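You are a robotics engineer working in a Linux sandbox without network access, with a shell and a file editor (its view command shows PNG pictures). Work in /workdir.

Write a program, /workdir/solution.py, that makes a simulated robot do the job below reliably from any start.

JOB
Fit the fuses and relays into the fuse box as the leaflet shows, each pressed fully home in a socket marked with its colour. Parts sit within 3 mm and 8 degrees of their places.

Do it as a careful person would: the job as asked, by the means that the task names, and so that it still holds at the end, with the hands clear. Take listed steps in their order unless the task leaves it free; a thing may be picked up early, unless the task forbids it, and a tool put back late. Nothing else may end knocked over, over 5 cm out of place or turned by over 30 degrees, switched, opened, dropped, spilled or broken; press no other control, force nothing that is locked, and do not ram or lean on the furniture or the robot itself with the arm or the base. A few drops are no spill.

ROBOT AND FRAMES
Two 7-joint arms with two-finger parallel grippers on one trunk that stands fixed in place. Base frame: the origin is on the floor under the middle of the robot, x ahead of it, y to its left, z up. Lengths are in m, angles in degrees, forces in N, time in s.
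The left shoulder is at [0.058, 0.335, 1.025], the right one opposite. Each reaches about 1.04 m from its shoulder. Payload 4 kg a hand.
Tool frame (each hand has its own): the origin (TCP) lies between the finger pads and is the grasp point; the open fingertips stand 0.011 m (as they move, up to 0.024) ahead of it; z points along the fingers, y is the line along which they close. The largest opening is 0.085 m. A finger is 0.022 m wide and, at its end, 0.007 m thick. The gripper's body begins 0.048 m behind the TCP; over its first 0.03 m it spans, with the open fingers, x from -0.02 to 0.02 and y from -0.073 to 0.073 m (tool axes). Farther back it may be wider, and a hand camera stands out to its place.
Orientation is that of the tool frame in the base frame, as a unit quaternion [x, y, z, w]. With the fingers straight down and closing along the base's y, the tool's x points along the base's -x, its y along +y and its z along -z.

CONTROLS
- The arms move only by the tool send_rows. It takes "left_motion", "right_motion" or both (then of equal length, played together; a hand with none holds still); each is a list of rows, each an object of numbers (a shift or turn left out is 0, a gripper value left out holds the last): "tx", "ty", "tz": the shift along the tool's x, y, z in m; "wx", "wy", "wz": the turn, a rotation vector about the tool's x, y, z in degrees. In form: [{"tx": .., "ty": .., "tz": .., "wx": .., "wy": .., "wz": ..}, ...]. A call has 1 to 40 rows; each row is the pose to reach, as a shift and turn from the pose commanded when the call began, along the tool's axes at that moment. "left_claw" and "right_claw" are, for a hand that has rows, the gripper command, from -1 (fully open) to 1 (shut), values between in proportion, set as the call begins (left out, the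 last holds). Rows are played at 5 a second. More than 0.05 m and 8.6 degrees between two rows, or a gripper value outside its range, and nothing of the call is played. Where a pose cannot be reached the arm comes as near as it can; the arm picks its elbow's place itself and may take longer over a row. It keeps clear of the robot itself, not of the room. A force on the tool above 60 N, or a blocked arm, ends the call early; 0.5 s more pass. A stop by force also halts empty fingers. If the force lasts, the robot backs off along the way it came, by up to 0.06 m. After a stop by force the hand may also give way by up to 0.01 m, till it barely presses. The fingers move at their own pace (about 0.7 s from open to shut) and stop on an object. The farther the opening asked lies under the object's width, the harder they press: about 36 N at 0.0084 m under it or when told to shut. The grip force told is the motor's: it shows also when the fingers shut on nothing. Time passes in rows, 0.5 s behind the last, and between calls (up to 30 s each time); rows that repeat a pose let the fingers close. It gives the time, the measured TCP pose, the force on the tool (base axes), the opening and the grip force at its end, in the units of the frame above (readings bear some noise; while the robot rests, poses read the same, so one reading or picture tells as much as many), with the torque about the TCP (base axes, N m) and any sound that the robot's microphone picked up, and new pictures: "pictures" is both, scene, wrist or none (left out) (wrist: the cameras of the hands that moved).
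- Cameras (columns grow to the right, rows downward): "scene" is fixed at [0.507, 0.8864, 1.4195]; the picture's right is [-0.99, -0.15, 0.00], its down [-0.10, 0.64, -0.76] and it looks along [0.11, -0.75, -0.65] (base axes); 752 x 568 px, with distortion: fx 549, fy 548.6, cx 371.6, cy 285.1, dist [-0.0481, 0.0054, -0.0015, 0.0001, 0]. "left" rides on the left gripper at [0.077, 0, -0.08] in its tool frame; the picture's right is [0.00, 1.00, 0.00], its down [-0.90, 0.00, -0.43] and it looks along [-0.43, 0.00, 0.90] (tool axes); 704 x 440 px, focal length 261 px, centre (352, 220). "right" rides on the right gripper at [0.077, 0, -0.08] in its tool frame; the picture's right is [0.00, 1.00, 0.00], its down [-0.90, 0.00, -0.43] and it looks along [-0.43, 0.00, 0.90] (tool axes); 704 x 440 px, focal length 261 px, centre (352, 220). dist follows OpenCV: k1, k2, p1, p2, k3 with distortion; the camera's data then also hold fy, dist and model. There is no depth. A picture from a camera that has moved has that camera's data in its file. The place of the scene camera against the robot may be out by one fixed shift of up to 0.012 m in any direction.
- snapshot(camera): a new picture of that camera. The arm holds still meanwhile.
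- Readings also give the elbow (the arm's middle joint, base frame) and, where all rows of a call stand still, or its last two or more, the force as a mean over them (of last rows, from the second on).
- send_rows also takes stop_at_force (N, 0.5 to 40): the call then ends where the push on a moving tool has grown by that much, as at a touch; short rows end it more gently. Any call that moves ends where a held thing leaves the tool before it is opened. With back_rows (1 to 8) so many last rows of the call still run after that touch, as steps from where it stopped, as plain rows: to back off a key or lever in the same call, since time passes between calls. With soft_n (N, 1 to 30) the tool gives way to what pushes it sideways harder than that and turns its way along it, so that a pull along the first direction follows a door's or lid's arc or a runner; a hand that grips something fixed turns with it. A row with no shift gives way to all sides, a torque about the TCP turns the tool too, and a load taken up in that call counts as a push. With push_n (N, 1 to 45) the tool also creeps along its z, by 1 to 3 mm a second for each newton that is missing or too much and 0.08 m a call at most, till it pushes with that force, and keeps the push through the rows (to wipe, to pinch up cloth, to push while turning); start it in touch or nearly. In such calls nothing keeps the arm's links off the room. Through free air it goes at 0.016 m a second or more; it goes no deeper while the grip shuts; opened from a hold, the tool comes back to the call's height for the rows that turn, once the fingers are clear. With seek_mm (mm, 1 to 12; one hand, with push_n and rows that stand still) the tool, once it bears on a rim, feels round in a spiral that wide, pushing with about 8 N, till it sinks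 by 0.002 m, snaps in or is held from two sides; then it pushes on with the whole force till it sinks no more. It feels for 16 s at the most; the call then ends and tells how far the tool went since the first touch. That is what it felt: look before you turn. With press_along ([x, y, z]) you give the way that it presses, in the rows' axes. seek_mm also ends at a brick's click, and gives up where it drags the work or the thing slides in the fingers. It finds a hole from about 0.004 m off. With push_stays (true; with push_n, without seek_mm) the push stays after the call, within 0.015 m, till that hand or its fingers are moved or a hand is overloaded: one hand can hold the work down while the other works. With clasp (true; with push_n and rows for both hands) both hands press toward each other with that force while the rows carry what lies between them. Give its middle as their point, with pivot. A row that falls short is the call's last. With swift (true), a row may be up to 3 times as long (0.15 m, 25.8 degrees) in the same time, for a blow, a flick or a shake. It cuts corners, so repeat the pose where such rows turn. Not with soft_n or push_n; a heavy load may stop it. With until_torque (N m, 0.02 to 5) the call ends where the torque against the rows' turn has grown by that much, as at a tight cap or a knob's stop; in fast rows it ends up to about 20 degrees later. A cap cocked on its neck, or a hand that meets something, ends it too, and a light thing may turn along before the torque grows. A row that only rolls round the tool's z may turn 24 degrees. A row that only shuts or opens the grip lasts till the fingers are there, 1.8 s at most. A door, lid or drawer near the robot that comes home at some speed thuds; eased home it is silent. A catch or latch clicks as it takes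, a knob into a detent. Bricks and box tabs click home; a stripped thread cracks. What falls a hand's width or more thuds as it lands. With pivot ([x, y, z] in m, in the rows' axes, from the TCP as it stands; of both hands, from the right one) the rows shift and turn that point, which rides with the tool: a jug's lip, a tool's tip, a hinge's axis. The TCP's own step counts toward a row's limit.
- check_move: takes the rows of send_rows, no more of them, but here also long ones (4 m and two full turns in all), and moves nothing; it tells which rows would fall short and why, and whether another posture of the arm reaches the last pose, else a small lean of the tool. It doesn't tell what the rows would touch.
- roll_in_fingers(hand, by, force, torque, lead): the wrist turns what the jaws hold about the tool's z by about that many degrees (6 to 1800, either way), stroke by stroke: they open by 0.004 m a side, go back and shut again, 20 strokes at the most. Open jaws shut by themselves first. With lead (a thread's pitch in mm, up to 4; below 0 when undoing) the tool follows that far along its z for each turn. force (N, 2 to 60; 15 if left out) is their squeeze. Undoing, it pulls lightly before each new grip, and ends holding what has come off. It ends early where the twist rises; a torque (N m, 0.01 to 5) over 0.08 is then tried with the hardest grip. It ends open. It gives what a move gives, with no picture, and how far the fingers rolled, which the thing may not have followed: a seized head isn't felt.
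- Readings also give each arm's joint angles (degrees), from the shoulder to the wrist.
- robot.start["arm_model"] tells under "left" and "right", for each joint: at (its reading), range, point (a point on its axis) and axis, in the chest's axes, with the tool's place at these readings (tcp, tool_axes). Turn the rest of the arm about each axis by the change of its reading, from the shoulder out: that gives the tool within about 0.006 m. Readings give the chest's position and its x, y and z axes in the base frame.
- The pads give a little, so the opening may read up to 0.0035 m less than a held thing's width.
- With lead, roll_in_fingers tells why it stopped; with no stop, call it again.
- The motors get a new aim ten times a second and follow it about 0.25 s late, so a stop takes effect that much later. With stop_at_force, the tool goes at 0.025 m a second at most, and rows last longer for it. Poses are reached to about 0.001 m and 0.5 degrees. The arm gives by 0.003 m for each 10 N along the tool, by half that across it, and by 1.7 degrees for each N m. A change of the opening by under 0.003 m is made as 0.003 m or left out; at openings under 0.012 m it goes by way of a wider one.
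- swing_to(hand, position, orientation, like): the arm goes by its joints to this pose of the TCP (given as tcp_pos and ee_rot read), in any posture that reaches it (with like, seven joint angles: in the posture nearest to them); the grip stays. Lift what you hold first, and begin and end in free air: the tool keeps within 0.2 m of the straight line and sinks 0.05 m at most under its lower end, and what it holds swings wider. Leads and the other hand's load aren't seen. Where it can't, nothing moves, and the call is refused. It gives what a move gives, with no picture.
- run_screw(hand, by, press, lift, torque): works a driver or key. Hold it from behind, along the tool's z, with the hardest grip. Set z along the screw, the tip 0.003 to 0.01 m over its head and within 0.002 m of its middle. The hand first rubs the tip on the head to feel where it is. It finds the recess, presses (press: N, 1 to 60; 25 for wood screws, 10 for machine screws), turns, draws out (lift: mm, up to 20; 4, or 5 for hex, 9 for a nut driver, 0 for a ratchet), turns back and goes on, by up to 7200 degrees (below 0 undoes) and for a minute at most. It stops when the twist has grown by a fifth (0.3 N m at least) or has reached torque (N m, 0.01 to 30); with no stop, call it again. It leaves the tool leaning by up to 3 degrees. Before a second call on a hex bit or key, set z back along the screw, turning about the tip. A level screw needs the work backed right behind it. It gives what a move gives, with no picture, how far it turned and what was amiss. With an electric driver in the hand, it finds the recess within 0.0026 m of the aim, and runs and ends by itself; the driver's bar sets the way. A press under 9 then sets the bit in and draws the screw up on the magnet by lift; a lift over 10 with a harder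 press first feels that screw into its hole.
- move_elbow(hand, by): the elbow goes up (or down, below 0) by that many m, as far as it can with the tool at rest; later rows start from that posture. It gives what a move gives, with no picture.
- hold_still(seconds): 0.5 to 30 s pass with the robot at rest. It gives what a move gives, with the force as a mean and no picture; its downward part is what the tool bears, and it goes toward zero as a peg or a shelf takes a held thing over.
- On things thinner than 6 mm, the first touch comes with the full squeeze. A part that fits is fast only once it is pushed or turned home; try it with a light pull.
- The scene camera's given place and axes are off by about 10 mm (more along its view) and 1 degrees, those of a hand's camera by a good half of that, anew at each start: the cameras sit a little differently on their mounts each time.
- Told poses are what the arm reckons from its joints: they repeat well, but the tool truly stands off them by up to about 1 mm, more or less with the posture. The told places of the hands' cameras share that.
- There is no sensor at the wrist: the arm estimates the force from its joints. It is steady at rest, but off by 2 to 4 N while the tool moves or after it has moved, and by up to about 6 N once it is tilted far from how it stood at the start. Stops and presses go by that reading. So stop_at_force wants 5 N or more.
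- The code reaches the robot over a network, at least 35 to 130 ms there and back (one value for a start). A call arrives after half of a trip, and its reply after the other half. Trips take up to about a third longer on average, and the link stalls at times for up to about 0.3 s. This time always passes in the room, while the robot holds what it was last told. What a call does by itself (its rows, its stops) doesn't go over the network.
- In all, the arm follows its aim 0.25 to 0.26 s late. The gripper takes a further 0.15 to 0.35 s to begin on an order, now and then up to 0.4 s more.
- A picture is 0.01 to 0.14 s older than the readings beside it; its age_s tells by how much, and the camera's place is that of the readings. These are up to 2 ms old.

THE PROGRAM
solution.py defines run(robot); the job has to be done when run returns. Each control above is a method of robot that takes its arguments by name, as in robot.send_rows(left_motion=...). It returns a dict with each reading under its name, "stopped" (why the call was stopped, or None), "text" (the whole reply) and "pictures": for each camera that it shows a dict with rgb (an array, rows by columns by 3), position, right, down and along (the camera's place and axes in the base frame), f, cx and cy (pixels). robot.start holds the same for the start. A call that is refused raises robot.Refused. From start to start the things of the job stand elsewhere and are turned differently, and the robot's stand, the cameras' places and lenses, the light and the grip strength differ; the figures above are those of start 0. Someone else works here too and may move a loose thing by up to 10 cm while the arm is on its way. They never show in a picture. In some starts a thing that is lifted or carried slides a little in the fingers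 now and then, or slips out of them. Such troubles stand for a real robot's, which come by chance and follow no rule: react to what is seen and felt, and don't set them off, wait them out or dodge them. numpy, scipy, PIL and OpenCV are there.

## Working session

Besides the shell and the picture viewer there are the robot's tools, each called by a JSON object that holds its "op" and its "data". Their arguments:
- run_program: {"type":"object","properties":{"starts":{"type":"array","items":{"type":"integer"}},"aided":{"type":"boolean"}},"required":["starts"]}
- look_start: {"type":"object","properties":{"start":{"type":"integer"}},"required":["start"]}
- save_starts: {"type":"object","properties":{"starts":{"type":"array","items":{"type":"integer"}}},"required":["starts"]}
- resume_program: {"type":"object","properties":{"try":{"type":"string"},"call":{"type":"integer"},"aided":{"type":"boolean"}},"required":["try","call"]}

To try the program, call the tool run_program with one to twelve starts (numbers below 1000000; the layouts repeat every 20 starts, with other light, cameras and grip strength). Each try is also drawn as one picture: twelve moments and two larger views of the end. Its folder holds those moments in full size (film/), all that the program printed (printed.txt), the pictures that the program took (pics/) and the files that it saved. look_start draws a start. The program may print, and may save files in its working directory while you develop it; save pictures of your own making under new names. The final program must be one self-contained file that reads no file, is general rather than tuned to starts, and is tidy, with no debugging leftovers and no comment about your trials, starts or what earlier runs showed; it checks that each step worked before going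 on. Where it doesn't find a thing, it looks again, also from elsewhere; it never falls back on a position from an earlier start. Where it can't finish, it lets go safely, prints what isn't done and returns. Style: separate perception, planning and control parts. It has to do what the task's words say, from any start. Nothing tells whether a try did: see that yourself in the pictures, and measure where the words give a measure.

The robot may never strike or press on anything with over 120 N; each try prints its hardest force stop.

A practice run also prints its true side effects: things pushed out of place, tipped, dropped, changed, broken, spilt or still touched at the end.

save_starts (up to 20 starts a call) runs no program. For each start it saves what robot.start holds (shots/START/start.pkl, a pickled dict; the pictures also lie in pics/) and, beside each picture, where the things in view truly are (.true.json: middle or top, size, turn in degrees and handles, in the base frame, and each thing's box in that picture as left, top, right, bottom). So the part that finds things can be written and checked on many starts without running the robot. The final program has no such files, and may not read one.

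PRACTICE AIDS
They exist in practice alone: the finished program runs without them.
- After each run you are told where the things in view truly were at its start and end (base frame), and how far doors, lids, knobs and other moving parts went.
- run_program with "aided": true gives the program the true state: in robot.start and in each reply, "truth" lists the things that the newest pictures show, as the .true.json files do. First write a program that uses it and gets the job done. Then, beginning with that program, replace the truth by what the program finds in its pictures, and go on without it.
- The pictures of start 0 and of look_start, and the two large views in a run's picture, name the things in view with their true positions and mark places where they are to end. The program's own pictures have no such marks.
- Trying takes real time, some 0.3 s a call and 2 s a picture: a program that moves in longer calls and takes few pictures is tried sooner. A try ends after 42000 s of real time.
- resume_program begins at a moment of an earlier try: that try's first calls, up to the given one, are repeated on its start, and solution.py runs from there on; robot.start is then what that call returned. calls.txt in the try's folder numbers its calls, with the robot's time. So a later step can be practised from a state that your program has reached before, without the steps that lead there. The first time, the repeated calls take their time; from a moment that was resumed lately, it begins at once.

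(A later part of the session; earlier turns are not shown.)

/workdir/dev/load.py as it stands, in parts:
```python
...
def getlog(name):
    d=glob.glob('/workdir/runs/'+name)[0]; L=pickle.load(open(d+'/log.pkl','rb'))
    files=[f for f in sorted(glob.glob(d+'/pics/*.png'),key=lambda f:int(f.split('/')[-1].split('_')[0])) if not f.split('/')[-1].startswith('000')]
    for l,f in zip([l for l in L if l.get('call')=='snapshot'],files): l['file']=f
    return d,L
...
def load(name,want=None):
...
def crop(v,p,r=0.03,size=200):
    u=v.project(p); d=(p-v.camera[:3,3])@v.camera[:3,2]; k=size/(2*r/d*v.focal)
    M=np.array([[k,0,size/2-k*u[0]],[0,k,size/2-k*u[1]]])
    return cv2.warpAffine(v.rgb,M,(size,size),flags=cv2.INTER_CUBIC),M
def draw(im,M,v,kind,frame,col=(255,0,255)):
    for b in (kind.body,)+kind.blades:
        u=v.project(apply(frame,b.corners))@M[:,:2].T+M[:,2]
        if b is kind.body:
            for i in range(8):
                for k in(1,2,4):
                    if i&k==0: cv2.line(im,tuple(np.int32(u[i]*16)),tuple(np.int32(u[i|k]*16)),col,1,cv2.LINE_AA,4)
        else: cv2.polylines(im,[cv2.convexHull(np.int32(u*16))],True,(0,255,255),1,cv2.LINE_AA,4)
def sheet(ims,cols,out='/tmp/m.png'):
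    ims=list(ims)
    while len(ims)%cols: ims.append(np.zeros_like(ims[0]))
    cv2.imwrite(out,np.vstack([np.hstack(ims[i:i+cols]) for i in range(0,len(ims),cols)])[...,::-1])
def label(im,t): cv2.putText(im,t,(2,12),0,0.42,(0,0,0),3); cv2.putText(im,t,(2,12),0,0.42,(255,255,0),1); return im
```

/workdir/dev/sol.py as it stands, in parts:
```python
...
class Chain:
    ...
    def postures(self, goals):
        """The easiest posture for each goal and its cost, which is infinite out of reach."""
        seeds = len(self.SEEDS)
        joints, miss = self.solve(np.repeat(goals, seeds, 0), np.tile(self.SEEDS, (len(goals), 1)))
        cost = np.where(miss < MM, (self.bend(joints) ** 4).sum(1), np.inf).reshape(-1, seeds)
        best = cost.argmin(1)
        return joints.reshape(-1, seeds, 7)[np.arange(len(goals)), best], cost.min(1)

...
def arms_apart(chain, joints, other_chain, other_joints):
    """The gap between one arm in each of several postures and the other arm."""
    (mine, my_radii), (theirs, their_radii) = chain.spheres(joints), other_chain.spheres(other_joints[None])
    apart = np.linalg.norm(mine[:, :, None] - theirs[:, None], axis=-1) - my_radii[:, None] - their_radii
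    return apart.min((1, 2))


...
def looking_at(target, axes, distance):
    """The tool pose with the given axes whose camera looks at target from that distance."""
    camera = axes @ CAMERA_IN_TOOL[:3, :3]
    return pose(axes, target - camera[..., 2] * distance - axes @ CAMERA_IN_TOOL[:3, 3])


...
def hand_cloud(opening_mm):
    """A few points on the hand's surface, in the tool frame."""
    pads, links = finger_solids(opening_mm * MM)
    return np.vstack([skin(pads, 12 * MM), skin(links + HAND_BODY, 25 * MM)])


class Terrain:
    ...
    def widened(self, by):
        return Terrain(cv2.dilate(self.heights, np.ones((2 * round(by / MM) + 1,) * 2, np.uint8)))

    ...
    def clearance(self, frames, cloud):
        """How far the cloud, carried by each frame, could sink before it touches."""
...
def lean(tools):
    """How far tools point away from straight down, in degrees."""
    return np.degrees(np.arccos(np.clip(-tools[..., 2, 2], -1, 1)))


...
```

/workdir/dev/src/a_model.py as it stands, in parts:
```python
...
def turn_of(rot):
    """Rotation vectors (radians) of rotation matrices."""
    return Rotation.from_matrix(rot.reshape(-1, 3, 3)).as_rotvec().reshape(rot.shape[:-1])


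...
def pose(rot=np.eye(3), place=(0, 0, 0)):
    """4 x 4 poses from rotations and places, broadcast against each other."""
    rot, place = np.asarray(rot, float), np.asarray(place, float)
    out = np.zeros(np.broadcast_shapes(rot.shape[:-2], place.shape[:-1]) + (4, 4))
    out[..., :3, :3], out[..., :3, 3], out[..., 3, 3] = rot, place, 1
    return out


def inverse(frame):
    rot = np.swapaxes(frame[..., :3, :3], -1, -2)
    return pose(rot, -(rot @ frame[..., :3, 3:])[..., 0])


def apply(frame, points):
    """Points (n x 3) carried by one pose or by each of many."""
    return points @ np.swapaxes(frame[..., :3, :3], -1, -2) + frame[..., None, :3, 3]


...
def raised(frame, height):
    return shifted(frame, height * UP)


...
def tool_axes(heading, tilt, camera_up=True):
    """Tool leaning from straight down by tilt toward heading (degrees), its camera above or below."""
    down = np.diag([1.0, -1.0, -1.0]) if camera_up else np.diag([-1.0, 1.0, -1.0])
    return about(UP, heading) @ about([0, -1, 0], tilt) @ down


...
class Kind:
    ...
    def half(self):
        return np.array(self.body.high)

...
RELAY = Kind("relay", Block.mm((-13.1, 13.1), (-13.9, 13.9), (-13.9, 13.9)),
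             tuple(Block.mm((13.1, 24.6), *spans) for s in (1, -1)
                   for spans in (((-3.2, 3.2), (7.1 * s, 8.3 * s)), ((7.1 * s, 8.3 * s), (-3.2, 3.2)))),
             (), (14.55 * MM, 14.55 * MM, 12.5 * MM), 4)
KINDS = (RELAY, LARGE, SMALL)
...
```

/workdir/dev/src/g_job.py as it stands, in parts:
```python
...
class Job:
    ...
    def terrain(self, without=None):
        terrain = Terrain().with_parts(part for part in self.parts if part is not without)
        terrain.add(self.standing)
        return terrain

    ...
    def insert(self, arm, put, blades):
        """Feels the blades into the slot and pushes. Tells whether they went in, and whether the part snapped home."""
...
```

```bash
cd /workdir && cat > dev/evs.py <<'E'
import sys,pickle,glob; sys.path.insert(0,'/workdir/dev')
from load import *
def desc(t): return 'h%.0f t%.0f %s'%(np.degrees(np.arctan2(t[1,2],t[0,2])),lean(t),'up' if t[2,0]>0 else 'dn')
def v(x): return '('+' '.join('%.1f'%a for a in x)+')'
def events(name,a=0,b=1e9,tags=None):
    L=pickle.load(open(glob.glob('/workdir/runs/'+name)[0]+'/log.pkl','rb')); line=''
    for l in L:
        if not a<=l['n']<=b: continue
        t=l.get('tag'); s=None
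        if 'call' in l:
            if l['reply'].get('stopped') and 'stop_at_force' not in l['args']: s='STOP@%d'%l['n']
            else: continue
        elif tags and t not in tags: continue
        elif t=='plan': s='\n%d %s %s %s %s[%s>%s]'%(l['n'],l['what'].upper(),l['part'],l['hand'][0],'(%.0f %.0f %.0f)'%tuple(l['pick'][:3,3]*1e3),desc(l['pick']),desc(l['put']))
        elif t=='hover': s='hov%.2f %.1fmm %.0fd'%(l['share'],*l['moved'])
        elif t in('lowered','laid','dragged'): s='%s z%.1f'%(t[:3],l['off'][2]) if t!='dragged' else 'drag'+v(l['off'])
        elif t=='shut': s='w%.1f/%.1f'%(l['opening']*1e3,l['width']*1e3)
        elif t=='box_view': s='%s%s'%(l['hand'][0],l['edges'])
        elif t=='aim':
            d=inverse(l['guess'])@l['frame']; s='aim@%d %.2f %s%s'%(l['n'],l['share'],v(d[:3,3]*1e3),v(np.degrees(turn_of(d[:3,:3]))))
        elif t=='push': s='%.1f:%.0f%s'%(l['sunk']*1e3,l['force'][2],'*' if l['snapped'] else '')
        elif t=='inserted': s='%s miss%s'%('IN' if l['entered'] else 'BLOCKED',v(l['miss']))
        elif t=='pressed': s='PRESS%s%s'%('*' if l['snapped'] else '',v(l['miss']))
        elif t=='seated': s='seat %.1f %.2f'%(l['result'][0]*1e3,l['result'][1])
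        elif t=='hitch': s='HITCH@%d '%l['n']+l['why'][:70]
        elif t=='swing': s='SWING'
        elif t=='parts': s='SURVEY@%d:%d'%(l['n'],len(l['parts']))
        elif t=='note': s=l['text']
        if s: line+=' '+s
    return line
if __name__=='__main__':
    print(events(sys.argv[1],int(sys.argv[2]) if len(sys.argv)>2 else 0,int(sys.argv[3]) if len(sys.argv)>3 else 1e9,sys.argv[4].split(',') if len(sys.argv)>4 else None))
E
python3 dev/evs.py 012_start0 > /tmp/e.txt; wc /tmp/e.txt; head -12 /tmp/e.txt | cut -c1-260; echo ...; grep -n "fuse" /tmp/e.txt | cut -c1-520 | head -32
```

```text
   85  3051 17607 /tmp/e.txt
 SWING SURVEY@98:18 
98 MOVE purple relay r (-119 -29 -14)[h179 t6 dn>h-30 t6 dn] hov0.60 0.6mm 0d low z0.7 w27.9/27.8 lai z1.0 
111 FIT purple relay r (72 -293 -16)[h-30 t54 up>h0 t36 dn] hov0.69 1.6mm 0d low z0.5 w27.9/27.8 HITCH@122 the other hand's camera found no place to watch from lai z0.8 SURVEY@138:18 
138 FIT purple relay r (71 -292 -16)[h-30 t54 up>h0 t36 dn] hov0.71 0.1mm 0d low z0.7 w27.9/27.8 HITCH@148 the other hand's camera found no place to watch from lai z-0.0 SURVEY@170:18 
170 FIT purple relay r (71 -292 -16)[h-28 t54 up>h0 t36 dn] hov0.06 6.9mm 23d HITCH@173 the purple relay is not where it was seen SURVEY@192:18 
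192 FIT purple relay r (130 -319 -15)[h-27 t48 up>h0 t42 dn] hov0.70 0.4mm 0d low z0.1 w27.9/27.8 STOP@201 HITCH@201 the right arm did not get where it was sent (stopped in row 6 (right h SURVEY@211:18 
211 FIT purple relay l (143 -255 -18)[h-40 t60 up>h0 t30 dn] hov0.76 0.2mm 0d low z0.6 w27.9/27.8 HITCH@221 the other hand's camera found no place to watch from lai z-0.6 SURVEY@239:18 
239 FIT purple relay l (144 -255 -18)[h-40 t60 up>h0 t30 dn] hov0.74 0.1mm 1d low z0.4 w27.9/27.8 HITCH@249 the other hand's camera found no place to watch from lai z-0.2 SURVEY@267:18 
267 FIT purple relay l (144 -254 -18)[h-41 t60 up>h0 t30 dn] hov0.77 0.5mm 1d low z0.3 w27.9/27.8 HITCH@277 the other hand's camera found no place to watch from lai z0.7 SURVEY@295:18 
295 FIT purple relay l (144 -254 -18)[h-42 t60 up>h0 t30 dn] hov0.76 0.5mm 0d low z0.5 w27.9/27.8 HITCH@305 the other hand's camera found no place to watch from lai z-0.2 SURVEY@323:18 
323 FIT purple relay l (143 -254 -18)[h-42 t60 up>h0 t30 dn] hov0.75 0.2mm 0d low z0.2 w27.9/27.8 HITCH@333 the other hand's camera found no place to watch from 
333 FIT yellow relay l (-134 -371 -18)[h-9 t60 up>h0 t30 dn] hov0.75 0.8mm 0d low z1.1 w27.9/27.8 HITCH@347 the other hand's camera found no place to watch from lai z0.1 SURVEY@375:17 
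...
40:1265 MOVE red large fuse r (111 -217 -13)[h-32 t18 dn>h120 t18 dn] hov0.67 0.6mm 0d low z0.1 w27.9/28.2 SWING lai z0.6 
41:1285 FIT red large fuse l (-71 -468 -23)[h-60 t60 up>h-90 t30 dn] hov0.70 1.9mm 1d low z0.5 w27.9/28.2 l121 r158 aim@1301 0.58 (0.1 -0.5 -0.8)(-0.0 0.7 0.0) 3.2:6 4.5:6 7.9:10 8.4:14 9.2:17 9.3:21 13.8:21* IN miss(0.2 -0.2 0.7) seat 0.1 0.66 
42:1314 MOVE orange large fuse r (38 -239 -13)[h-30 t18 up>h-0 t18 up] hov0.73 0.3mm 0d low z0.3 w27.9/28.2 lai z0.2 
43:1327 FIT orange large fuse r (56 -300 -18)[h0 t60 up>h90 t30 dn] hov0.68 0.4mm 0d low z0.6 w27.9/28.2 l151 rNone aim@1343 0.73 (-0.4 -0.3 -0.2)(0.0 0.2 -0.1) 3.4:5 5.2:7 7.8:9 8.6:14 9.4:18 13.4:17* IN miss(-0.1 0.1 1.1) seat 0.2 0.76 
44:1355 MOVE orange large fuse r (-36 -345 -17)[h-120 t0 dn>h-80 t0 up] hov0.70 0.6mm 1d low z-0.1 w42.2/42.5 lai z0.4 
45:1368 FIT orange large fuse r (56 -380 -18)[h-0 t60 up>h90 t30 dn] hov0.68 1.0mm 1d low z0.4 w27.9/28.2 l119 r49 aim@1382 0.58 (1.4 2.4 -2.7)(-0.0 1.4 0.1) 5.6:4 8.3:6 9.7:8 10.9:11 14.2:9* IN miss(0.6 -1.8 -0.7) seat -0.3 0.62 
46:1393 FIT blue large fuse r (-196 -267 -19)[h-10 t42 up>h90 t48 dn] hov0.79 0.4mm 1d low z0.3 w27.9/28.2 l93 r100 aim@1407 0.64 (0.2 -0.1 -1.2)(0.0 -1.1 -0.0) 4.0:3 7.3:5 7.8:11 8.9:15 10.6:16 13.5:19* IN miss(0.3 -0.3 0.2) seat -0.1 0.77 
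47:1419 MOVE yellow fuse l (98 191 -13)[h76 t18 up>h-0 t18 up] hov0.72 1.0mm 0d low z0.9 w19.0/19.0 lai z0.3 
48:1432 FIT yellow fuse l (84 220 -18)[h-1 t60 up>h-90 t30 dn] hov0.75 1.1mm 0d low z0.2 w19.0/19.0 l168 r93 aim@1450 0.55 (0.5 0.2 -0.8)(-0.0 -2.3 -0.0) 0.1:9 BLOCKED miss(-0.2 4.3 2.9) l138 r162 aim@1457 0.54 (-2.9 0.1 0.2)(-0.0 0.2 0.0) -0.0:8 BLOCKED miss(-0.5 4.1 5.8) l134 r162 aim@1464 0.55 (-0.3 -0.1 0.0)(0.0 -2.1 0.0) 2.0:9 BLOCKED miss(-0.7 1.2 6.7) l147 r166 aim@1471 0.60 (0.3 -0.1 -0.3)(0.0 5.9 0.0) 2.7:6 BLOCKED miss(0.3 -0.8 5.9) HITCH@1475 the yellow fuse did not go into its socket lai z0.5 SURVEY@149
49:1491 FIT yellow fuse l (83 220 -17)[h-0 t60 up>h-90 t30 dn] hov0.73 0.9mm 1d low z0.6 w19.0/19.0 l156 r168 aim@1505 0.47 (0.3 -0.5 -1.6)(0.0 2.3 0.0) 2.3:5 BLOCKED miss(0.9 0.5 6.2) l147 r160 aim@1512 0.56 (0.6 -2.3 0.2)(-0.0 -3.7 -0.0) 3.1:6 3.7:11 3.8:16 6.8:15 8.5:19* IN miss(0.2 0.3 0.1) seat 0.4 0.71 
50:1523 MOVE tan fuse l (-53 312 -15)[h-174 t0 dn>h-25 t0 up] hov0.71 1.8mm 0d low z0.7 w19.0/22.7 lai z0.6 
51:1536 FIT tan fuse l (-133 307 -18)[h60 t60 up>h-90 t30 dn] hov0.73 2.6mm 15d 
52:1539 MOVE tan fuse l (-126 326 -15)[h-101 t1 dn>h-3 t0 up] hov0.69 1.0mm 1d low z1.1 w19.0/19.0 lai z1.0 
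53:1552 FIT tan fuse l (-133 307 -17)[h59 t60 up>h-90 t30 dn] hov0.70 0.6mm 1d low z0.2 w19.0/19.0 l153 r178 aim@1566 0.43 (0.9 -0.8 -1.0)(0.0 0.9 0.0) 4.3:4 4.3:10 4.3:15 4.4:20 4.6:24 4.6:30 4.6:33 4.7:38 STOP@1577 5.0:-9 HITCH@1577 the push was stopped (stopped in row 3 (left hand): the arm was blocke lai z-0.6 SURVEY@1603:9 
54:1603 FIT tan fuse l (-131 307 -17)[h60 t59 up>h-90 t30 dn] hov0.61 1.1mm 1d low z0.3 w19.0/19.0 l154 r187 aim@1617 0.55 (1.9 -1.3 -0.5)(0.0 0.6 -0.1) 2.1:4 BLOCKED miss(-0.3 -4.5 8.2) l148 r152 aim@1624 0.52 (-0.9 0.6 -0.0)(-0.0 1.7 -0.1) 6.7:2 6.7:8 6.6:11 6.6:15 6.7:21 6.7:26 6.7:31 6.7:35 STOP@1635 6.4:-8 HITCH@1635 the push was stopped (stopped in row 3 (left hand): the arm was blocke lai z4.5 SURVEY@1661:9 
55:1661 FIT tan fuse l (-135 309 -17)[h60 t58 up>h-90 t30 dn] hov0.68 4.5mm 0d 
56:1664 FIT tan fuse l (-135 304 -17)[h60 t58 up>h-90 t30 dn] hov0.69 0.2mm 0d low z0.4 w19.0/19.0 l154 r186 aim@1678 0.47 (1.6 -0.3 -0.0)(-0.0 -0.1 0.0) 1.3:9 BLOCKED miss(0.5 -1.0 6.3) l162 r177 aim@1685 0.42 (0.4 0.2 0.2)(0.0 1.0 0.0) 1.8:7 BLOCKED miss(0.4 -0.1 6.5) l158 r125 aim@1692 0.47 (-1.0 -0.9 -5.4)(0.1 7.4 0.1) 7.5:-0 7.8:5 8.0:9 7.9:15 8.2:20 8.2:25 8.2:30 8.2:35 8.3:39 8.4:44 8.3:49 IN miss(0.0 0.7 0.2) 3.7:0 8.0:2 11.5:0 PRESS(-0.2 -0.1 -4.7) seat 0.0 0.00 
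57:1719 MOVE green fuse l (0 243 -15)[h-177 t0 dn>h-123 t0 up] hov0.71 1.5mm 0d low z1.1 w19.0/19.0 SWING HITCH@1733 the left arm refused: it found no way there; nothing moved lai z0.9 SURVEY@1757:9 
58:1757 FIT green fuse l (-12 241 -13)[h10 t42 up>h-90 t48 dn] hov0.81 0.9mm 0d low z0.5 w19.0/19.0 l116 r191 aim@1771 0.64 (0.9 -1.0 -0.4)(0.0 -4.8 0.0) 0.2:9 BLOCKED miss(-3.4 -3.8 15.3) l133 r155 aim@1778 0.63 (0.1 0.0 0.3)(-0.0 -2.2 0.1) STOP@1780 0.4:10 BLOCKED miss(-2.2 -5.3 14.5) l131 r188 aim@1785 0.63 (-0.1 -0.1 -0.5)(-0.1 3.1 0.0) 0.2:9 BLOCKED miss(-2.9 -4.2 14.9) l133 r190 aim@1792 0.64 (-0.1 -0.2 0.4)(-0.0 -3.4 0.0) STOP@1793 0.0:10 BLOCKED miss(-2.4 -5.1 14.3) HITCH@1796 the green fuse did not go into
59:1821 FIT green fuse l (-12 243 -15)[h10 t48 up>h-90 t42 dn] hov0.81 3.4mm 0d 
60:1824 FIT green fuse l (-12 239 -15)[h10 t48 up>h-90 t42 dn] hov0.81 0.4mm 0d low z0.9 w20.4/19.0 l141 r189 aim@1838 0.38 (4.2 -0.8 -5.0)(0.1 -6.3 0.0) 0.2:11 BLOCKED miss(1.3 0.9 12.8) l144 r146 aim@1845 0.42 (-1.3 0.3 0.5)(0.0 2.5 0.0) 0.3:8 BLOCKED miss(1.4 0.7 14.9) l140 r155 aim@1852 0.41 (0.0 0.1 0.4)(0.1 -4.5 -0.0) STOP@1854 0.2:10 BLOCKED miss(1.7 -0.7 14.0) l148 r194 aim@1859 0.41 (-0.7 -0.1 0.2)(-0.0 6.0 -0.0) 0.1:9 BLOCKED miss(-3.0 -3.3 8.2) HITCH@1863 the green fuse did not go into its socket lai z0.
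61:1891 FIT green fuse l (-12 241 -15)[h11 t49 up>h-90 t42 dn] hov0.80 0.6mm 5d 
62:1894 FIT green fuse l (-13 242 -16)[h5 t55 up>h-90 t36 dn] hov0.79 0.5mm 0d low z1.0 w19.0/19.0 l151 r191 aim@1908 0.47 (0.5 -0.9 -1.4)(0.0 -3.9 0.0) -0.0:9 BLOCKED miss(-1.6 -1.8 14.3) l141 r122 aim@1915 0.60 (0.5 -1.9 0.7)(-0.0 -0.8 -0.1) 0.1:6 BLOCKED miss(-2.9 -2.6 13.7) l143 r187 aim@1922 0.60 (0.0 -0.3 0.3)(-0.0 -0.2 -0.0) STOP@1923 0.3:9 BLOCKED miss(-2.8 -3.3 13.4) l138 r186 aim@1929 0.60 (-0.3 -0.1 0.2)(-0.0 3.1 -0.0) 0.1:5 BLOCKED miss(-2.4 -3.8 14.7) HITCH@1933 the green fuse did not go into its socke
63:1961 FIT green fuse l (-14 245 -17)[h5 t58 up>h-90 t36 dn] hov0.81 3.3mm 0d 
64:1964 FIT green fuse l (-14 242 -17)[h5 t58 up>h-90 t36 dn] hov0.84 0.2mm 0d low z1.0 w19.0/19.0 l171 r197 aim@1978 0.50 (0.3 -0.3 -0.1)(-0.0 -7.7 -0.0) STOP@1981 -0.6:-48 HITCH@1981 the push was stopped (stopped in row 4 (left hand): the force on the t lai z0.6 SURVEY@2008:9 
65:2008 FIT green fuse l (-14 241 -17)[h6 t59 up>h-90 t36 dn] hov0.81 0.4mm 1d low z1.8 w19.0/19.0 l168 r181 aim@2022 0.46 (0.6 -1.3 -1.2)(0.0 -0.2 -0.1) STOP@2024 0.3:8 BLOCKED miss(1.5 1.9 26.2) l163 r203 aim@2029 0.57 (1.3 -1.5 1.1)(-0.0 0.1 -0.2) STOP@2031 0.3:9 BLOCKED miss(1.2 2.0 26.3) l160 r207 aim@2036 0.57 (2.7 -0.1 0.8)(0.1 -9.8 -0.1) STOP@2038 0.3:10 BLOCKED miss(3.0 0.9 22.8) l160 r214 aim@2043 0.61 (0.9 -0.2 1.5)(-0.1 5.7 -0.1) STOP@2045 0.2:8 BLOCKED miss(4.1 2.7 24.9) HITCH@2047 the green fuse did n
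66:2074 MOVE green fuse l (-79 386 -15)[h-108 t0 dn>h-3 t0 up] hov0.70 4.5mm 0d 
67:2077 FIT red fuse l (99 281 -18)[h26 t60 up>h-90 t30 dn] hov0.79 3.5mm 0d 
68:2080 FIT red fuse l (102 281 -18)[h26 t60 up>h-90 t30 dn] hov0.81 0.5mm 0d low z0.8 w19.0/19.0 l114 r159 aim@2094 0.46 (0.5 0.7 -0.8)(-0.0 -1.6 -0.0) 1.5:7 BLOCKED miss(0.4 -1.1 6.4) l110 r174 aim@2101 0.47 (1.8 0.7 2.0)(-0.1 12.2 -0.0) 3.1:5 3.2:10 3.2:15 3.1:21 5.0:23 5.1:29 5.2:34 5.3:37 5.4:43 5.5:48 IN miss(0.1 2.2 2.7) 2.3:2 2.4:8 2.4:13 2.6:18 2.6:22 2.6:28 2.7:32 2.8:36 2.8:41 2.6:47 2.8:52 PRESS(0.3 -0.8 4.7) seat 0.0 0.00 
69:2135 FIT blue fuse l (16 464 -21)[h63 t54 up>h-90 t36 dn] hov0.69 1.5mm 1d low z0.9 w19.0/19.0 l93 r170 aim@2149 0.45 (-0.9 0.4 -6.8)(0.0 11.7 0.0) 2.7:5 BLOCKED miss(0.3 -0.4 5.2) l73 r167 aim@2156 0.46 (0.1 -1.5 -1.5)(0.0 10.1 -0.0) 1.2:8 BLOCKED miss(-0.0 0.5 7.8) lNone r165 aim@2163 0.60 (1.0 -1.5 6.5)(-0.0 -21.8 0.0) 4.2:4 5.3:10 6.1:12 9.2:14* IN miss(1.0 1.3 -1.3) seat -0.4 0.60 
70:2173 MOVE green fuse l (-76 386 -15)[h-51 t0 up>h117 t0 dn] SWING hov0.73 3.9mm 0d 
71:2185 MOVE green fuse l (-77 386 -15)[h114 t0 up>h-63 t0 up] hov0.70 2.6mm 1d 
```

```bash
cd /workdir && cat > dev/aims.py <<'E'
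import sys; sys.path.insert(0,'/workdir/dev')
from load import *
KN={k.name:k for k in KINDS}
def aims(name,ns=None):
    """yield (aim log, views with fitted cameras, following 'inserted' log)"""
    d,L=getlog(name)
    A=[(i,l) for i,l in enumerate(L) if l.get('tag')=='aim' and (ns is None or l['n'] in ns)]
    job,V=load(name,want={n for _,l in A for n in (l['n']-1,l['n'])}); V={v.n:v for v in V}
    for i,l in A:
        vs=[]
        for b in L[i-4:i]:
            if b.get('tag')=='box_view':
                v=V[b['n']]; v.guess=b['guess']; v.camera=b['camera']; v.edges=b['edges']; vs.append(v)
        nxt=next((x for x in L[i:] if x.get('tag') in('inserted','hitch')),None)
        yield l,vs,nxt
if __name__=='__main__':
    ims=[]
    for l,vs,nxt in aims(sys.argv[1],set(map(int,sys.argv[2:]))):
        k=KN[l['kind']]
        for v in vs:
            im,M=crop(v,l['frame'][:3,3]-[0,0,k.half[0]],k.tip*1.9,300); raw=im.copy(); draw(im,M,v,k,l['frame'])
            g=np.uint8(255*(raw/255.)**0.6)
            ims+=[label(g,'%d %s'%(l['n'],v.hand)),im]
    sheet(ims,4)
E
python3 dev/aims.py 012_start0 1450 1457 1505 1566
```

```text
(no output)
```

View /tmp/m.png

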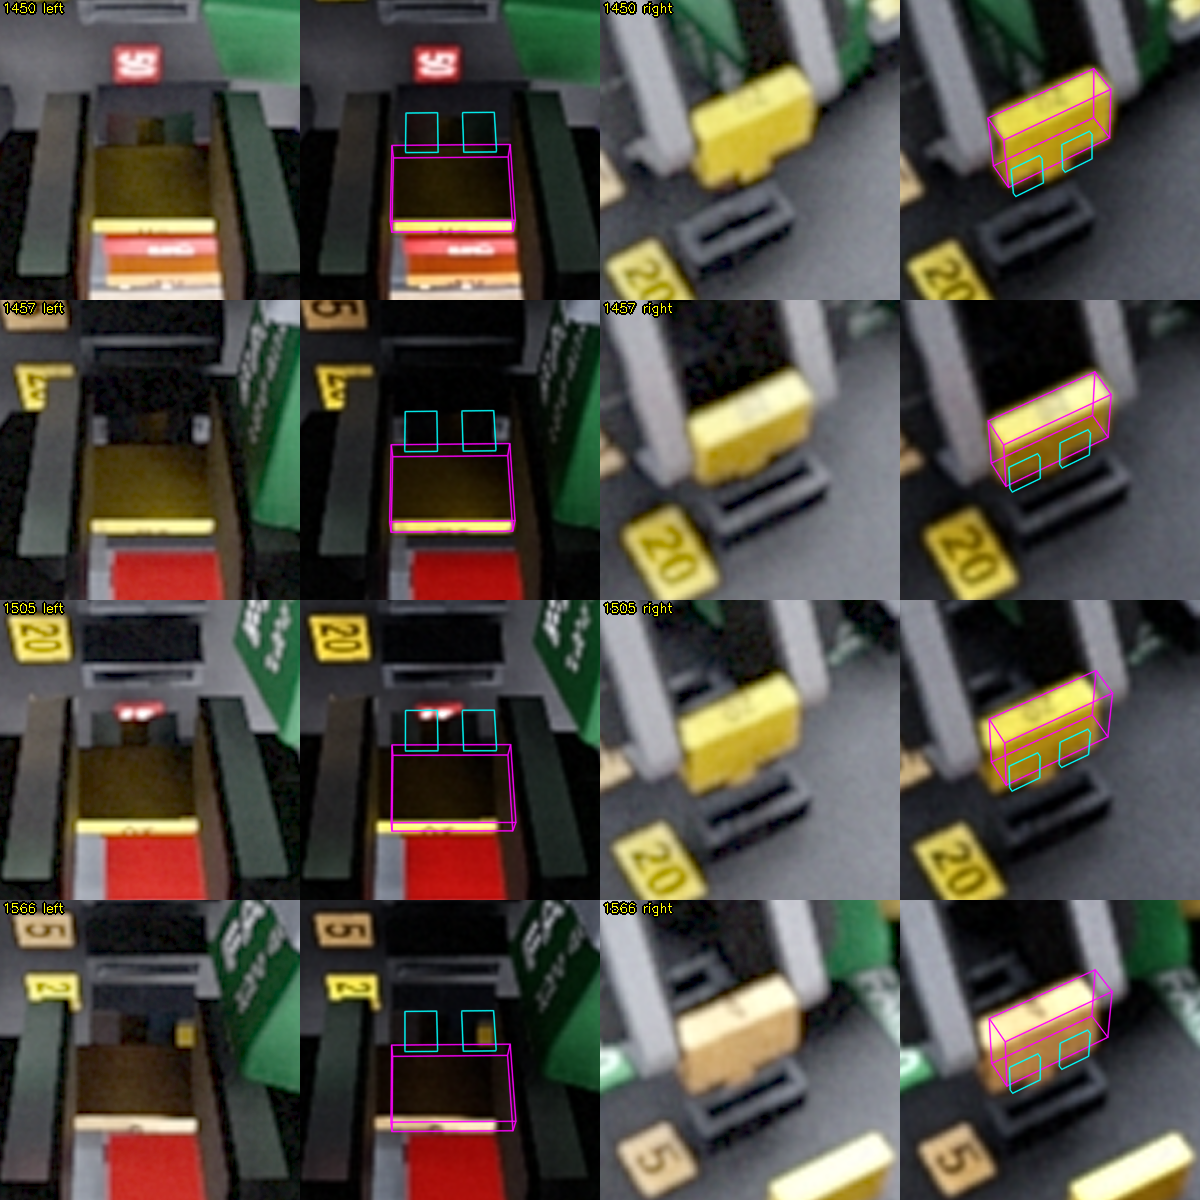

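```bash
cd /workdir && sed -n 12,39p /tmp/e.txt | sed -E "s/the other hand's camera found no place to watch from/NOWATCH/; s/low z[-0-9.]+ //; s/hov[0-9.]+ //" | cut -c1-210; python3 dev/show.py 012_start0 116 123 | cut -c1-220;  python3 dev/show.py 012_start0 196 203 | cut -c1-250
```

```text
333 FIT yellow relay l (-134 -371 -18)[h-9 t60 up>h0 t30 dn] 0.8mm 0d w27.9/27.8 HITCH@347 NOWATCH lai z0.1 SURVEY@375:17 
375 FIT yellow relay l (-134 -371 -18)[h-8 t60 up>h0 t30 dn] 0.7mm 0d w27.9/27.8 HITCH@386 NOWATCH lai z0.2 SURVEY@414:17 
414 FIT yellow relay l (-133 -371 -18)[h-9 t60 up>h0 t30 dn] 0.7mm 0d w27.9/27.8 HITCH@425 NOWATCH lai z1.9 SURVEY@453:17 
453 FIT yellow relay l (-133 -370 -18)[h-11 t60 up>h0 t30 dn] 0.8mm 1d w27.9/27.8 HITCH@464 NOWATCH lai z-0.4 SURVEY@492:17 
492 FIT yellow relay l (-133 -371 -18)[h-10 t60 up>h0 t30 dn] 0.4mm 0d w27.9/27.8 HITCH@503 NOWATCH lai z-0.4 SURVEY@531:17 
531 FIT yellow relay l (-132 -370 -18)[h-10 t60 up>h0 t30 dn] 0.6mm 0d w27.9/27.8 HITCH@542 NOWATCH lai z0.2 SURVEY@570:17 
570 FIT yellow relay l (-134 -370 -18)[h-11 t60 up>h0 t30 dn] 1.1mm 0d w27.9/27.8 HITCH@581 NOWATCH lai z0.4 SURVEY@609:17 
609 FIT yellow relay l (-133 -371 -18)[h-10 t60 up>h0 t30 dn] 1.0mm 1d w27.9/27.8 HITCH@620 NOWATCH lai z-0.2 SURVEY@648:17 
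648 FIT yellow relay l (-132 -369 -18)[h-12 t60 up>h0 t30 dn] 0.8mm 2d w27.9/27.8 HITCH@659 NOWATCH lai z0.5 SURVEY@687:17 
687 FIT yellow relay l (-132 -370 -18)[h-11 t60 up>h0 t30 dn] 0.7mm 1d w27.9/27.8 HITCH@698 NOWATCH 
698 MOVE green relay r (66 -352 -13)[h171 t0 dn>h-93 t0 dn] 0.7mm 1d w27.9/27.8 lai z-0.4 
712 FIT green relay r (72 -352 -16)[h-30 t54 up>h0 t36 dn] 1.0mm 0d w27.9/27.8 SWING HITCH@732 NOWATCH lai z10.9 SURVEY@758:16 
758 FIT green relay r (73 -352 -16)[h-29 t54 up>h0 t36 dn] 0.1mm 1d w27.9/27.8 SWING HITCH@775 NOWATCH STOP@779 HITCH@779 the right arm did not get where it was sent (stopped in row 7 (right h STOP@780 SURVEY@7
798 FIT green relay r (72 -355 -16)[h-28 t54 up>h0 t36 dn] 0.2mm 1d w27.9/27.8 SWING HITCH@815 NOWATCH lai z-0.7 SURVEY@832:16 
832 FIT green relay r (71 -354 -16)[h-28 t54 up>h0 t36 dn] 0.5mm 1d w27.9/27.8 SWING HITCH@849 NOWATCH STOP@853 HITCH@853 the right arm did not get where it was sent (stopped in row 6 (right h SURVEY@872:16 
872 FIT green relay r (52 -340 -16)[h-16 t54 up>h0 t36 dn] 0.5mm 1d w27.9/27.8 SWING HITCH@889 NOWATCH lai z2.1 SWING SURVEY@912:16 
912 FIT green relay r (53 -340 -16)[h-17 t54 up>h0 t36 dn] 0.1mm 0d w27.9/27.8 SWING HITCH@929 NOWATCH lai z0.3 SWING SURVEY@961:16 
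961 FIT green relay r (52 -340 -16)[h-17 t54 up>h0 t36 dn] 0.4mm 1d w27.9/27.8 SWING HITCH@978 NOWATCH 
978 MOVE grey relay r (-116 -208 -13)[h-18 t0 up>h-33 t0 dn] 0.9mm 0d w27.9/27.8 lai z0.1 
992 FIT grey relay r (43 -327 -15)[h30 t48 up>h0 t42 dn] 0.5mm 0d w27.9/27.8 HITCH@1003 NOWATCH lai z3.6 SURVEY@1028:15 
1028 FIT grey relay r (46 -326 -15)[h30 t48 up>h0 t42 dn] 0.5mm 0d w27.9/27.8 HITCH@1038 NOWATCH lai z-1.0 SURVEY@1054:15 
1054 FIT grey relay r (46 -325 -15)[h29 t48 up>h0 t42 dn] 0.5mm 1d w27.9/27.8 HITCH@1064 NOWATCH lai z1.1 SURVEY@1089:15 
1089 FIT grey relay r (46 -325 -15)[h29 t48 up>h0 t42 dn] 0.5mm 0d w27.9/27.8 HITCH@1099 NOWATCH lai z0.5 SURVEY@1124:15 
1124 FIT grey relay r (47 -325 -15)[h29 t48 up>h0 t42 dn] 0.4mm 0d w27.9/27.8 HITCH@1134 NOWATCH lai z0.1 SURVEY@1159:15 
1159 FIT grey relay r (47 -324 -15)[h28 t48 up>h0 t42 dn] 0.4mm 0d w27.9/27.8 HITCH@1169 NOWATCH lai z-0.3 SURVEY@1194:15 
1194 FIT grey relay r (48 -324 -15)[h28 t48 up>h0 t42 dn] 0.5mm 1d w27.9/27.8 HITCH@1204 NOWATCH lai z0.5 SURVEY@1220:15 
1220 FIT grey relay r (48 -323 -15)[h29 t48 up>h0 t42 dn] 0.4mm 0d w27.9/27.8 HITCH@1230 NOWATCH lai z-0.1 SURVEY@1255:15 
1255 FIT grey relay r (48 -324 -15)[h29 t48 up>h0 t42 dn] 0.2mm 1d w27.9/27.8 HITCH@1265 NOWATCH 
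116 send_ r 2 t 146.6 [ 759.4 -222.1  801. ] F [-0.3 -1.5  0. ] w 35.7 q [ 56  72  56  88  -9  10 -64] {'right_claw': 0.16}  
117 send_ r 8 t 148.8 [ 759.  -222.   767.9] F [-1.1 -1.6 -1.6] w 35.7 q [ 55  76  56  88 -10   8 -65] {'stop_at_force': 10}  
   # lowered {'off': '[ 0.  -0.1  0.5]', 'force': '[-1.1 -1.6 -1.6]'}
118 send_ r 3 t 150.4 [ 759.  -221.8  768.1] F [-0.8 -1.5 -0.7] w 27.9 q [ 55  76  56  88 -10   8 -65] {'right_claw': 1.0}  
   # shut {'opening': 0.0279, 'width': np.float64(0.0278)}
119 send_ r 4 t 151.9 [ 759.2 -222.1  808.5] F [ 0.8  0.6 -1.9] w 27.9 q [ 56  71  56  88  -9  10 -63] {}  
120 check right 24 every row is in reach
121 send_ r 23 t 157.4 [733.1 -20.2 874.9] F [ 0.6 -0.1 -0.4] w 27.9 q [  62   64   68   76  -64   41 -172] {}  
122 send_ r 4 t 158.8 [733.1 -20.  843.8] F [0.9 1.  1.3] w 27.9 q [  62   66   65   77  -66   38 -171] {}  
   # hitch {'why': "the other hand's camera found no place to watch from"}
123 send_ r 4 t 160.4 [733.  -19.8 884.6] F [-0.6 -1.  -1.3] w 27.9 q [  62   64   69   76  -63   42 -173] {}  
196 send_ r 2 t 268.5 [ 817.4 -248.9  802.6] F [-0.4 -0.2 -0.4] w 35.4 q [ 49  78  70  78 -68  25  -7] {'right_claw': 0.16}  
197 send_ r 8 t 270.8 [ 817.  -249.1  769. ] F [-0.4 -0.4  0.3] w 35.4 q [ 48  80  67  77 -70  22  -7] {'stop_at_force': 10}  
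   # lowered {'off': '[-0.4 -0.3  0.1]', 'force': '[-0.4 -0.4  0.3]'}
198 send_ r 3 t 272.4 [ 817.1 -249.2  769.5] F [-0.7 -0.8  1. ] w 27.9 q [ 48  80  66  77 -70  22  -6] {'right_claw': 1.0}  
   # shut {'opening': 0.0279, 'width': np.float64(0.0278)}
199 send_ r 4 t 273.9 [ 817.1 -248.8  809.4] F [-0.2 -0.7 -2.2] w 27.9 q [ 49  76  68  78 -67  25  -7] {}  
200 check right 24 every row is in reach
201 send_ r 23 t 275.8 [ 799.2 -199.5  823.8] F [ 0.4 -1.  -0.2] w 0.0 q [ 54  76  74  80 -74  30 -37] {} stopped in row 6 (right hand): the held thing left the tool; the commanded pose is now the measured one 
   # hitch {'why': 'the right arm did not get where it was sent (stopped in row 6 (right hand): the held thing left the tool; the commanded pose is now the measured one)'}
202 send_ r 4 t 277.2 [ 799.2 -199.   864.3] F [ 0.9 -2.1 -0.3] w 0.0 q [ 54  73  76  80 -70  34 -39] {}  
203 check right 10 every row is in reach
```

```bash
cd /workdir && cat > /tmp/d.py <<'E'
import sys; sys.path.insert(0,'/workdir/dev')
from evs import *
d,L=getlog('012_start0'); job,_=load('012_start0',want=[])
def at(n):
    for l in L:
        if l['n']<=n and l.get('call') in('send_rows','swing_to'):
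            for a in job.arms:
                if a.hand+'_motion' in l['args'] or l['args'].get('hand')==a.hand: a.reading=l['reply']
for n,h in ((122,1),(221,0)):
    at(n); holder=job.arms[h]; watcher=holder.other; kind=RELAY; s=job.sockets[0]; frame=raised(s.seat,0.0195); terrain=job.terrain()
    target = apply(frame, np.array([[kind.half[0], 0, 0]]))[0]
    axes = np.array([tool_axes(heading, tilt) for heading in range(-120, 121, 15) for tilt in (45, 60, 75)])
    tools = looking_at(target, axes, 0.19)
    cl=terrain.widened(0.02).clearance(tools, hand_cloud(85))
    joints, strains = watcher.chain.postures(tools)
    gap=arms_apart(watcher.chain, joints, holder.chain, holder.joints)
    print(holder.hand,desc(holder.pose),holder.pose[:3,3]*1e3)
    print([(desc(t),int(c*1e3),round(s,1),int(g*1e3)) for t,c,s,g in zip(tools,cl,strains,gap) if np.isfinite(s) and g>-0.02])
E
python3 /tmp/d.py
```

```text
right h0 t36 dn [ 45.  -90.   60.1]
[('h-90 t60 up', 58, np.float64(0.5), -18), ('h-90 t75 up', 17, np.float64(0.8), -7), ('h-75 t75 up', 17, np.float64(0.3), -13), ('h-60 t75 up', 21, np.float64(0.2), -14), ('h-45 t75 up', 21, np.float64(0.2), -11), ('h-30 t75 up', 29, np.float64(0.4), -17)]
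left h-0 t30 dn [ 46.2 -89.8  60.5]
[('h-45 t75 up', 21, np.float64(1.5), -8), ('h-30 t75 up', 29, np.float64(0.5), -9), ('h30 t75 up', 33, np.float64(0.5), -7), ('h45 t75 up', 33, np.float64(0.2), -8), ('h60 t75 up', 46, np.float64(0.2), -13), ('h75 t75 up', 55, np.float64(0.4), -13), ('h90 t60 up', 92, np.float64(0.6), -19), ('h90 t75 up', 55, np.float64(0.9), -8)]
```

```bash
cd /workdir && cat > dev/creep.py <<'E'
import sys; sys.path.insert(0,'/workdir/dev')
from evs import *
d,L=getlog(sys.argv[1]); out=''
for l in L:
    if l.get('tag')=='box_view' and l['edges']:
        D=l['camera']@inverse(l['guess']); p=np.array([[-0.02,0,0.0]])
        out+='%s%d%s%s '%(l['hand'][0],l['n'],v((apply(D,p)-p)[0]*1e3),v(np.degrees(turn_of(D[:3,:3]))))
        if l['hand']=='right': out+='\n'
print(out)
E
python3 dev/creep.py 012_start0 | awk 'NR<12 || NR%4==0'
```

```text
l1300(0.1 0.7 0.2)(0.1 -0.2 0.1) r1301(-0.1 -0.1 0.3)(0.1 -0.2 -0.1) 
l1342(-0.9 1.6 -0.4)(0.4 0.1 0.2) l1381(-0.6 0.9 -0.8)(0.2 0.1 0.1) r1382(0.3 -1.3 -1.0)(-1.3 -0.2 -0.0) 
l1406(-1.1 1.4 0.1)(0.5 0.0 0.2) r1407(0.2 0.1 0.5)(0.1 -0.0 0.0) 
l1449(-0.0 1.2 -0.5)(-0.1 -0.1 -0.0) r1450(-0.3 -0.5 0.2)(-0.2 0.3 -0.0) 
l1456(0.0 1.3 -0.4)(0.1 -0.2 -0.1) r1457(-0.3 -0.7 0.2)(-0.2 0.3 -0.1) 
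l1463(-0.0 1.4 -0.0)(0.1 -0.3 -0.1) r1464(-0.3 -0.4 0.2)(-0.3 0.4 -0.0) 
l1470(-0.1 1.0 -0.4)(-0.0 -0.1 -0.0) r1471(-0.2 -0.6 0.1)(-0.3 0.3 -0.1) 
l1504(-2.0 1.1 -0.3)(0.0 0.1 -0.1) r1505(-0.1 -0.5 0.6)(-0.2 0.3 -0.0) 
l1511(-2.0 1.3 -0.8)(0.1 0.1 -0.2) r1512(-0.1 -0.4 0.6)(-0.2 0.2 -0.0) 
l1565(-1.9 1.7 -0.4)(0.1 0.1 -0.2) r1566(-0.3 -0.2 0.4)(-0.3 0.1 -0.0) 
l1616(-2.7 1.4 -1.3)(0.1 0.1 -0.2) r1617(-0.2 -0.4 0.9)(-0.3 0.1 0.0) 
l1623(-2.2 1.4 -0.5)(0.1 0.0 -0.2) r1624(-0.5 -0.5 1.1)(-0.1 0.2 0.1) 
l1770(-2.7 0.3 -0.6)(-0.2 0.1 -0.2) r1771(-0.3 -0.8 0.9)(-0.1 -0.1 -0.0) 
l1837(-3.0 0.2 -1.1)(0.1 -0.0 -0.1) r1838(-1.1 -1.1 0.8)(-0.1 -0.0 0.1) 
l1907(-3.4 1.1 -0.9)(0.1 0.2 -0.1) r1908(-1.2 -0.9 1.1)(-0.2 0.0 0.1) 
l1977(-4.1 0.3 -0.7)(-0.1 0.1 -0.0) r1978(-2.2 -0.7 0.9)(-0.0 -0.0 0.1) 
l2042(-4.2 0.7 -0.6)(-0.1 0.2 -0.1) r2043(-2.1 -1.5 1.0)(-0.1 -0.1 0.2) 
l2155(-4.0 0.4 -0.9)(0.0 0.0 0.1) r2156(-2.5 -1.0 1.1)(-0.1 0.0 0.1) 
l2266(-2.4 0.7 0.3)(-0.0 -0.1 -0.0) r2267(-2.4 -0.9 1.1)(-0.1 0.0 0.2) 
l2325(-2.8 -0.1 -0.8)(-0.3 1.3 -1.4) r2326(-2.1 -0.8 0.8)(0.0 0.1 0.2) 
l2446(-2.3 0.4 -0.5)(0.0 -0.0 0.1) r2447(-3.0 -0.6 1.2)(-0.1 0.0 0.1) 
```

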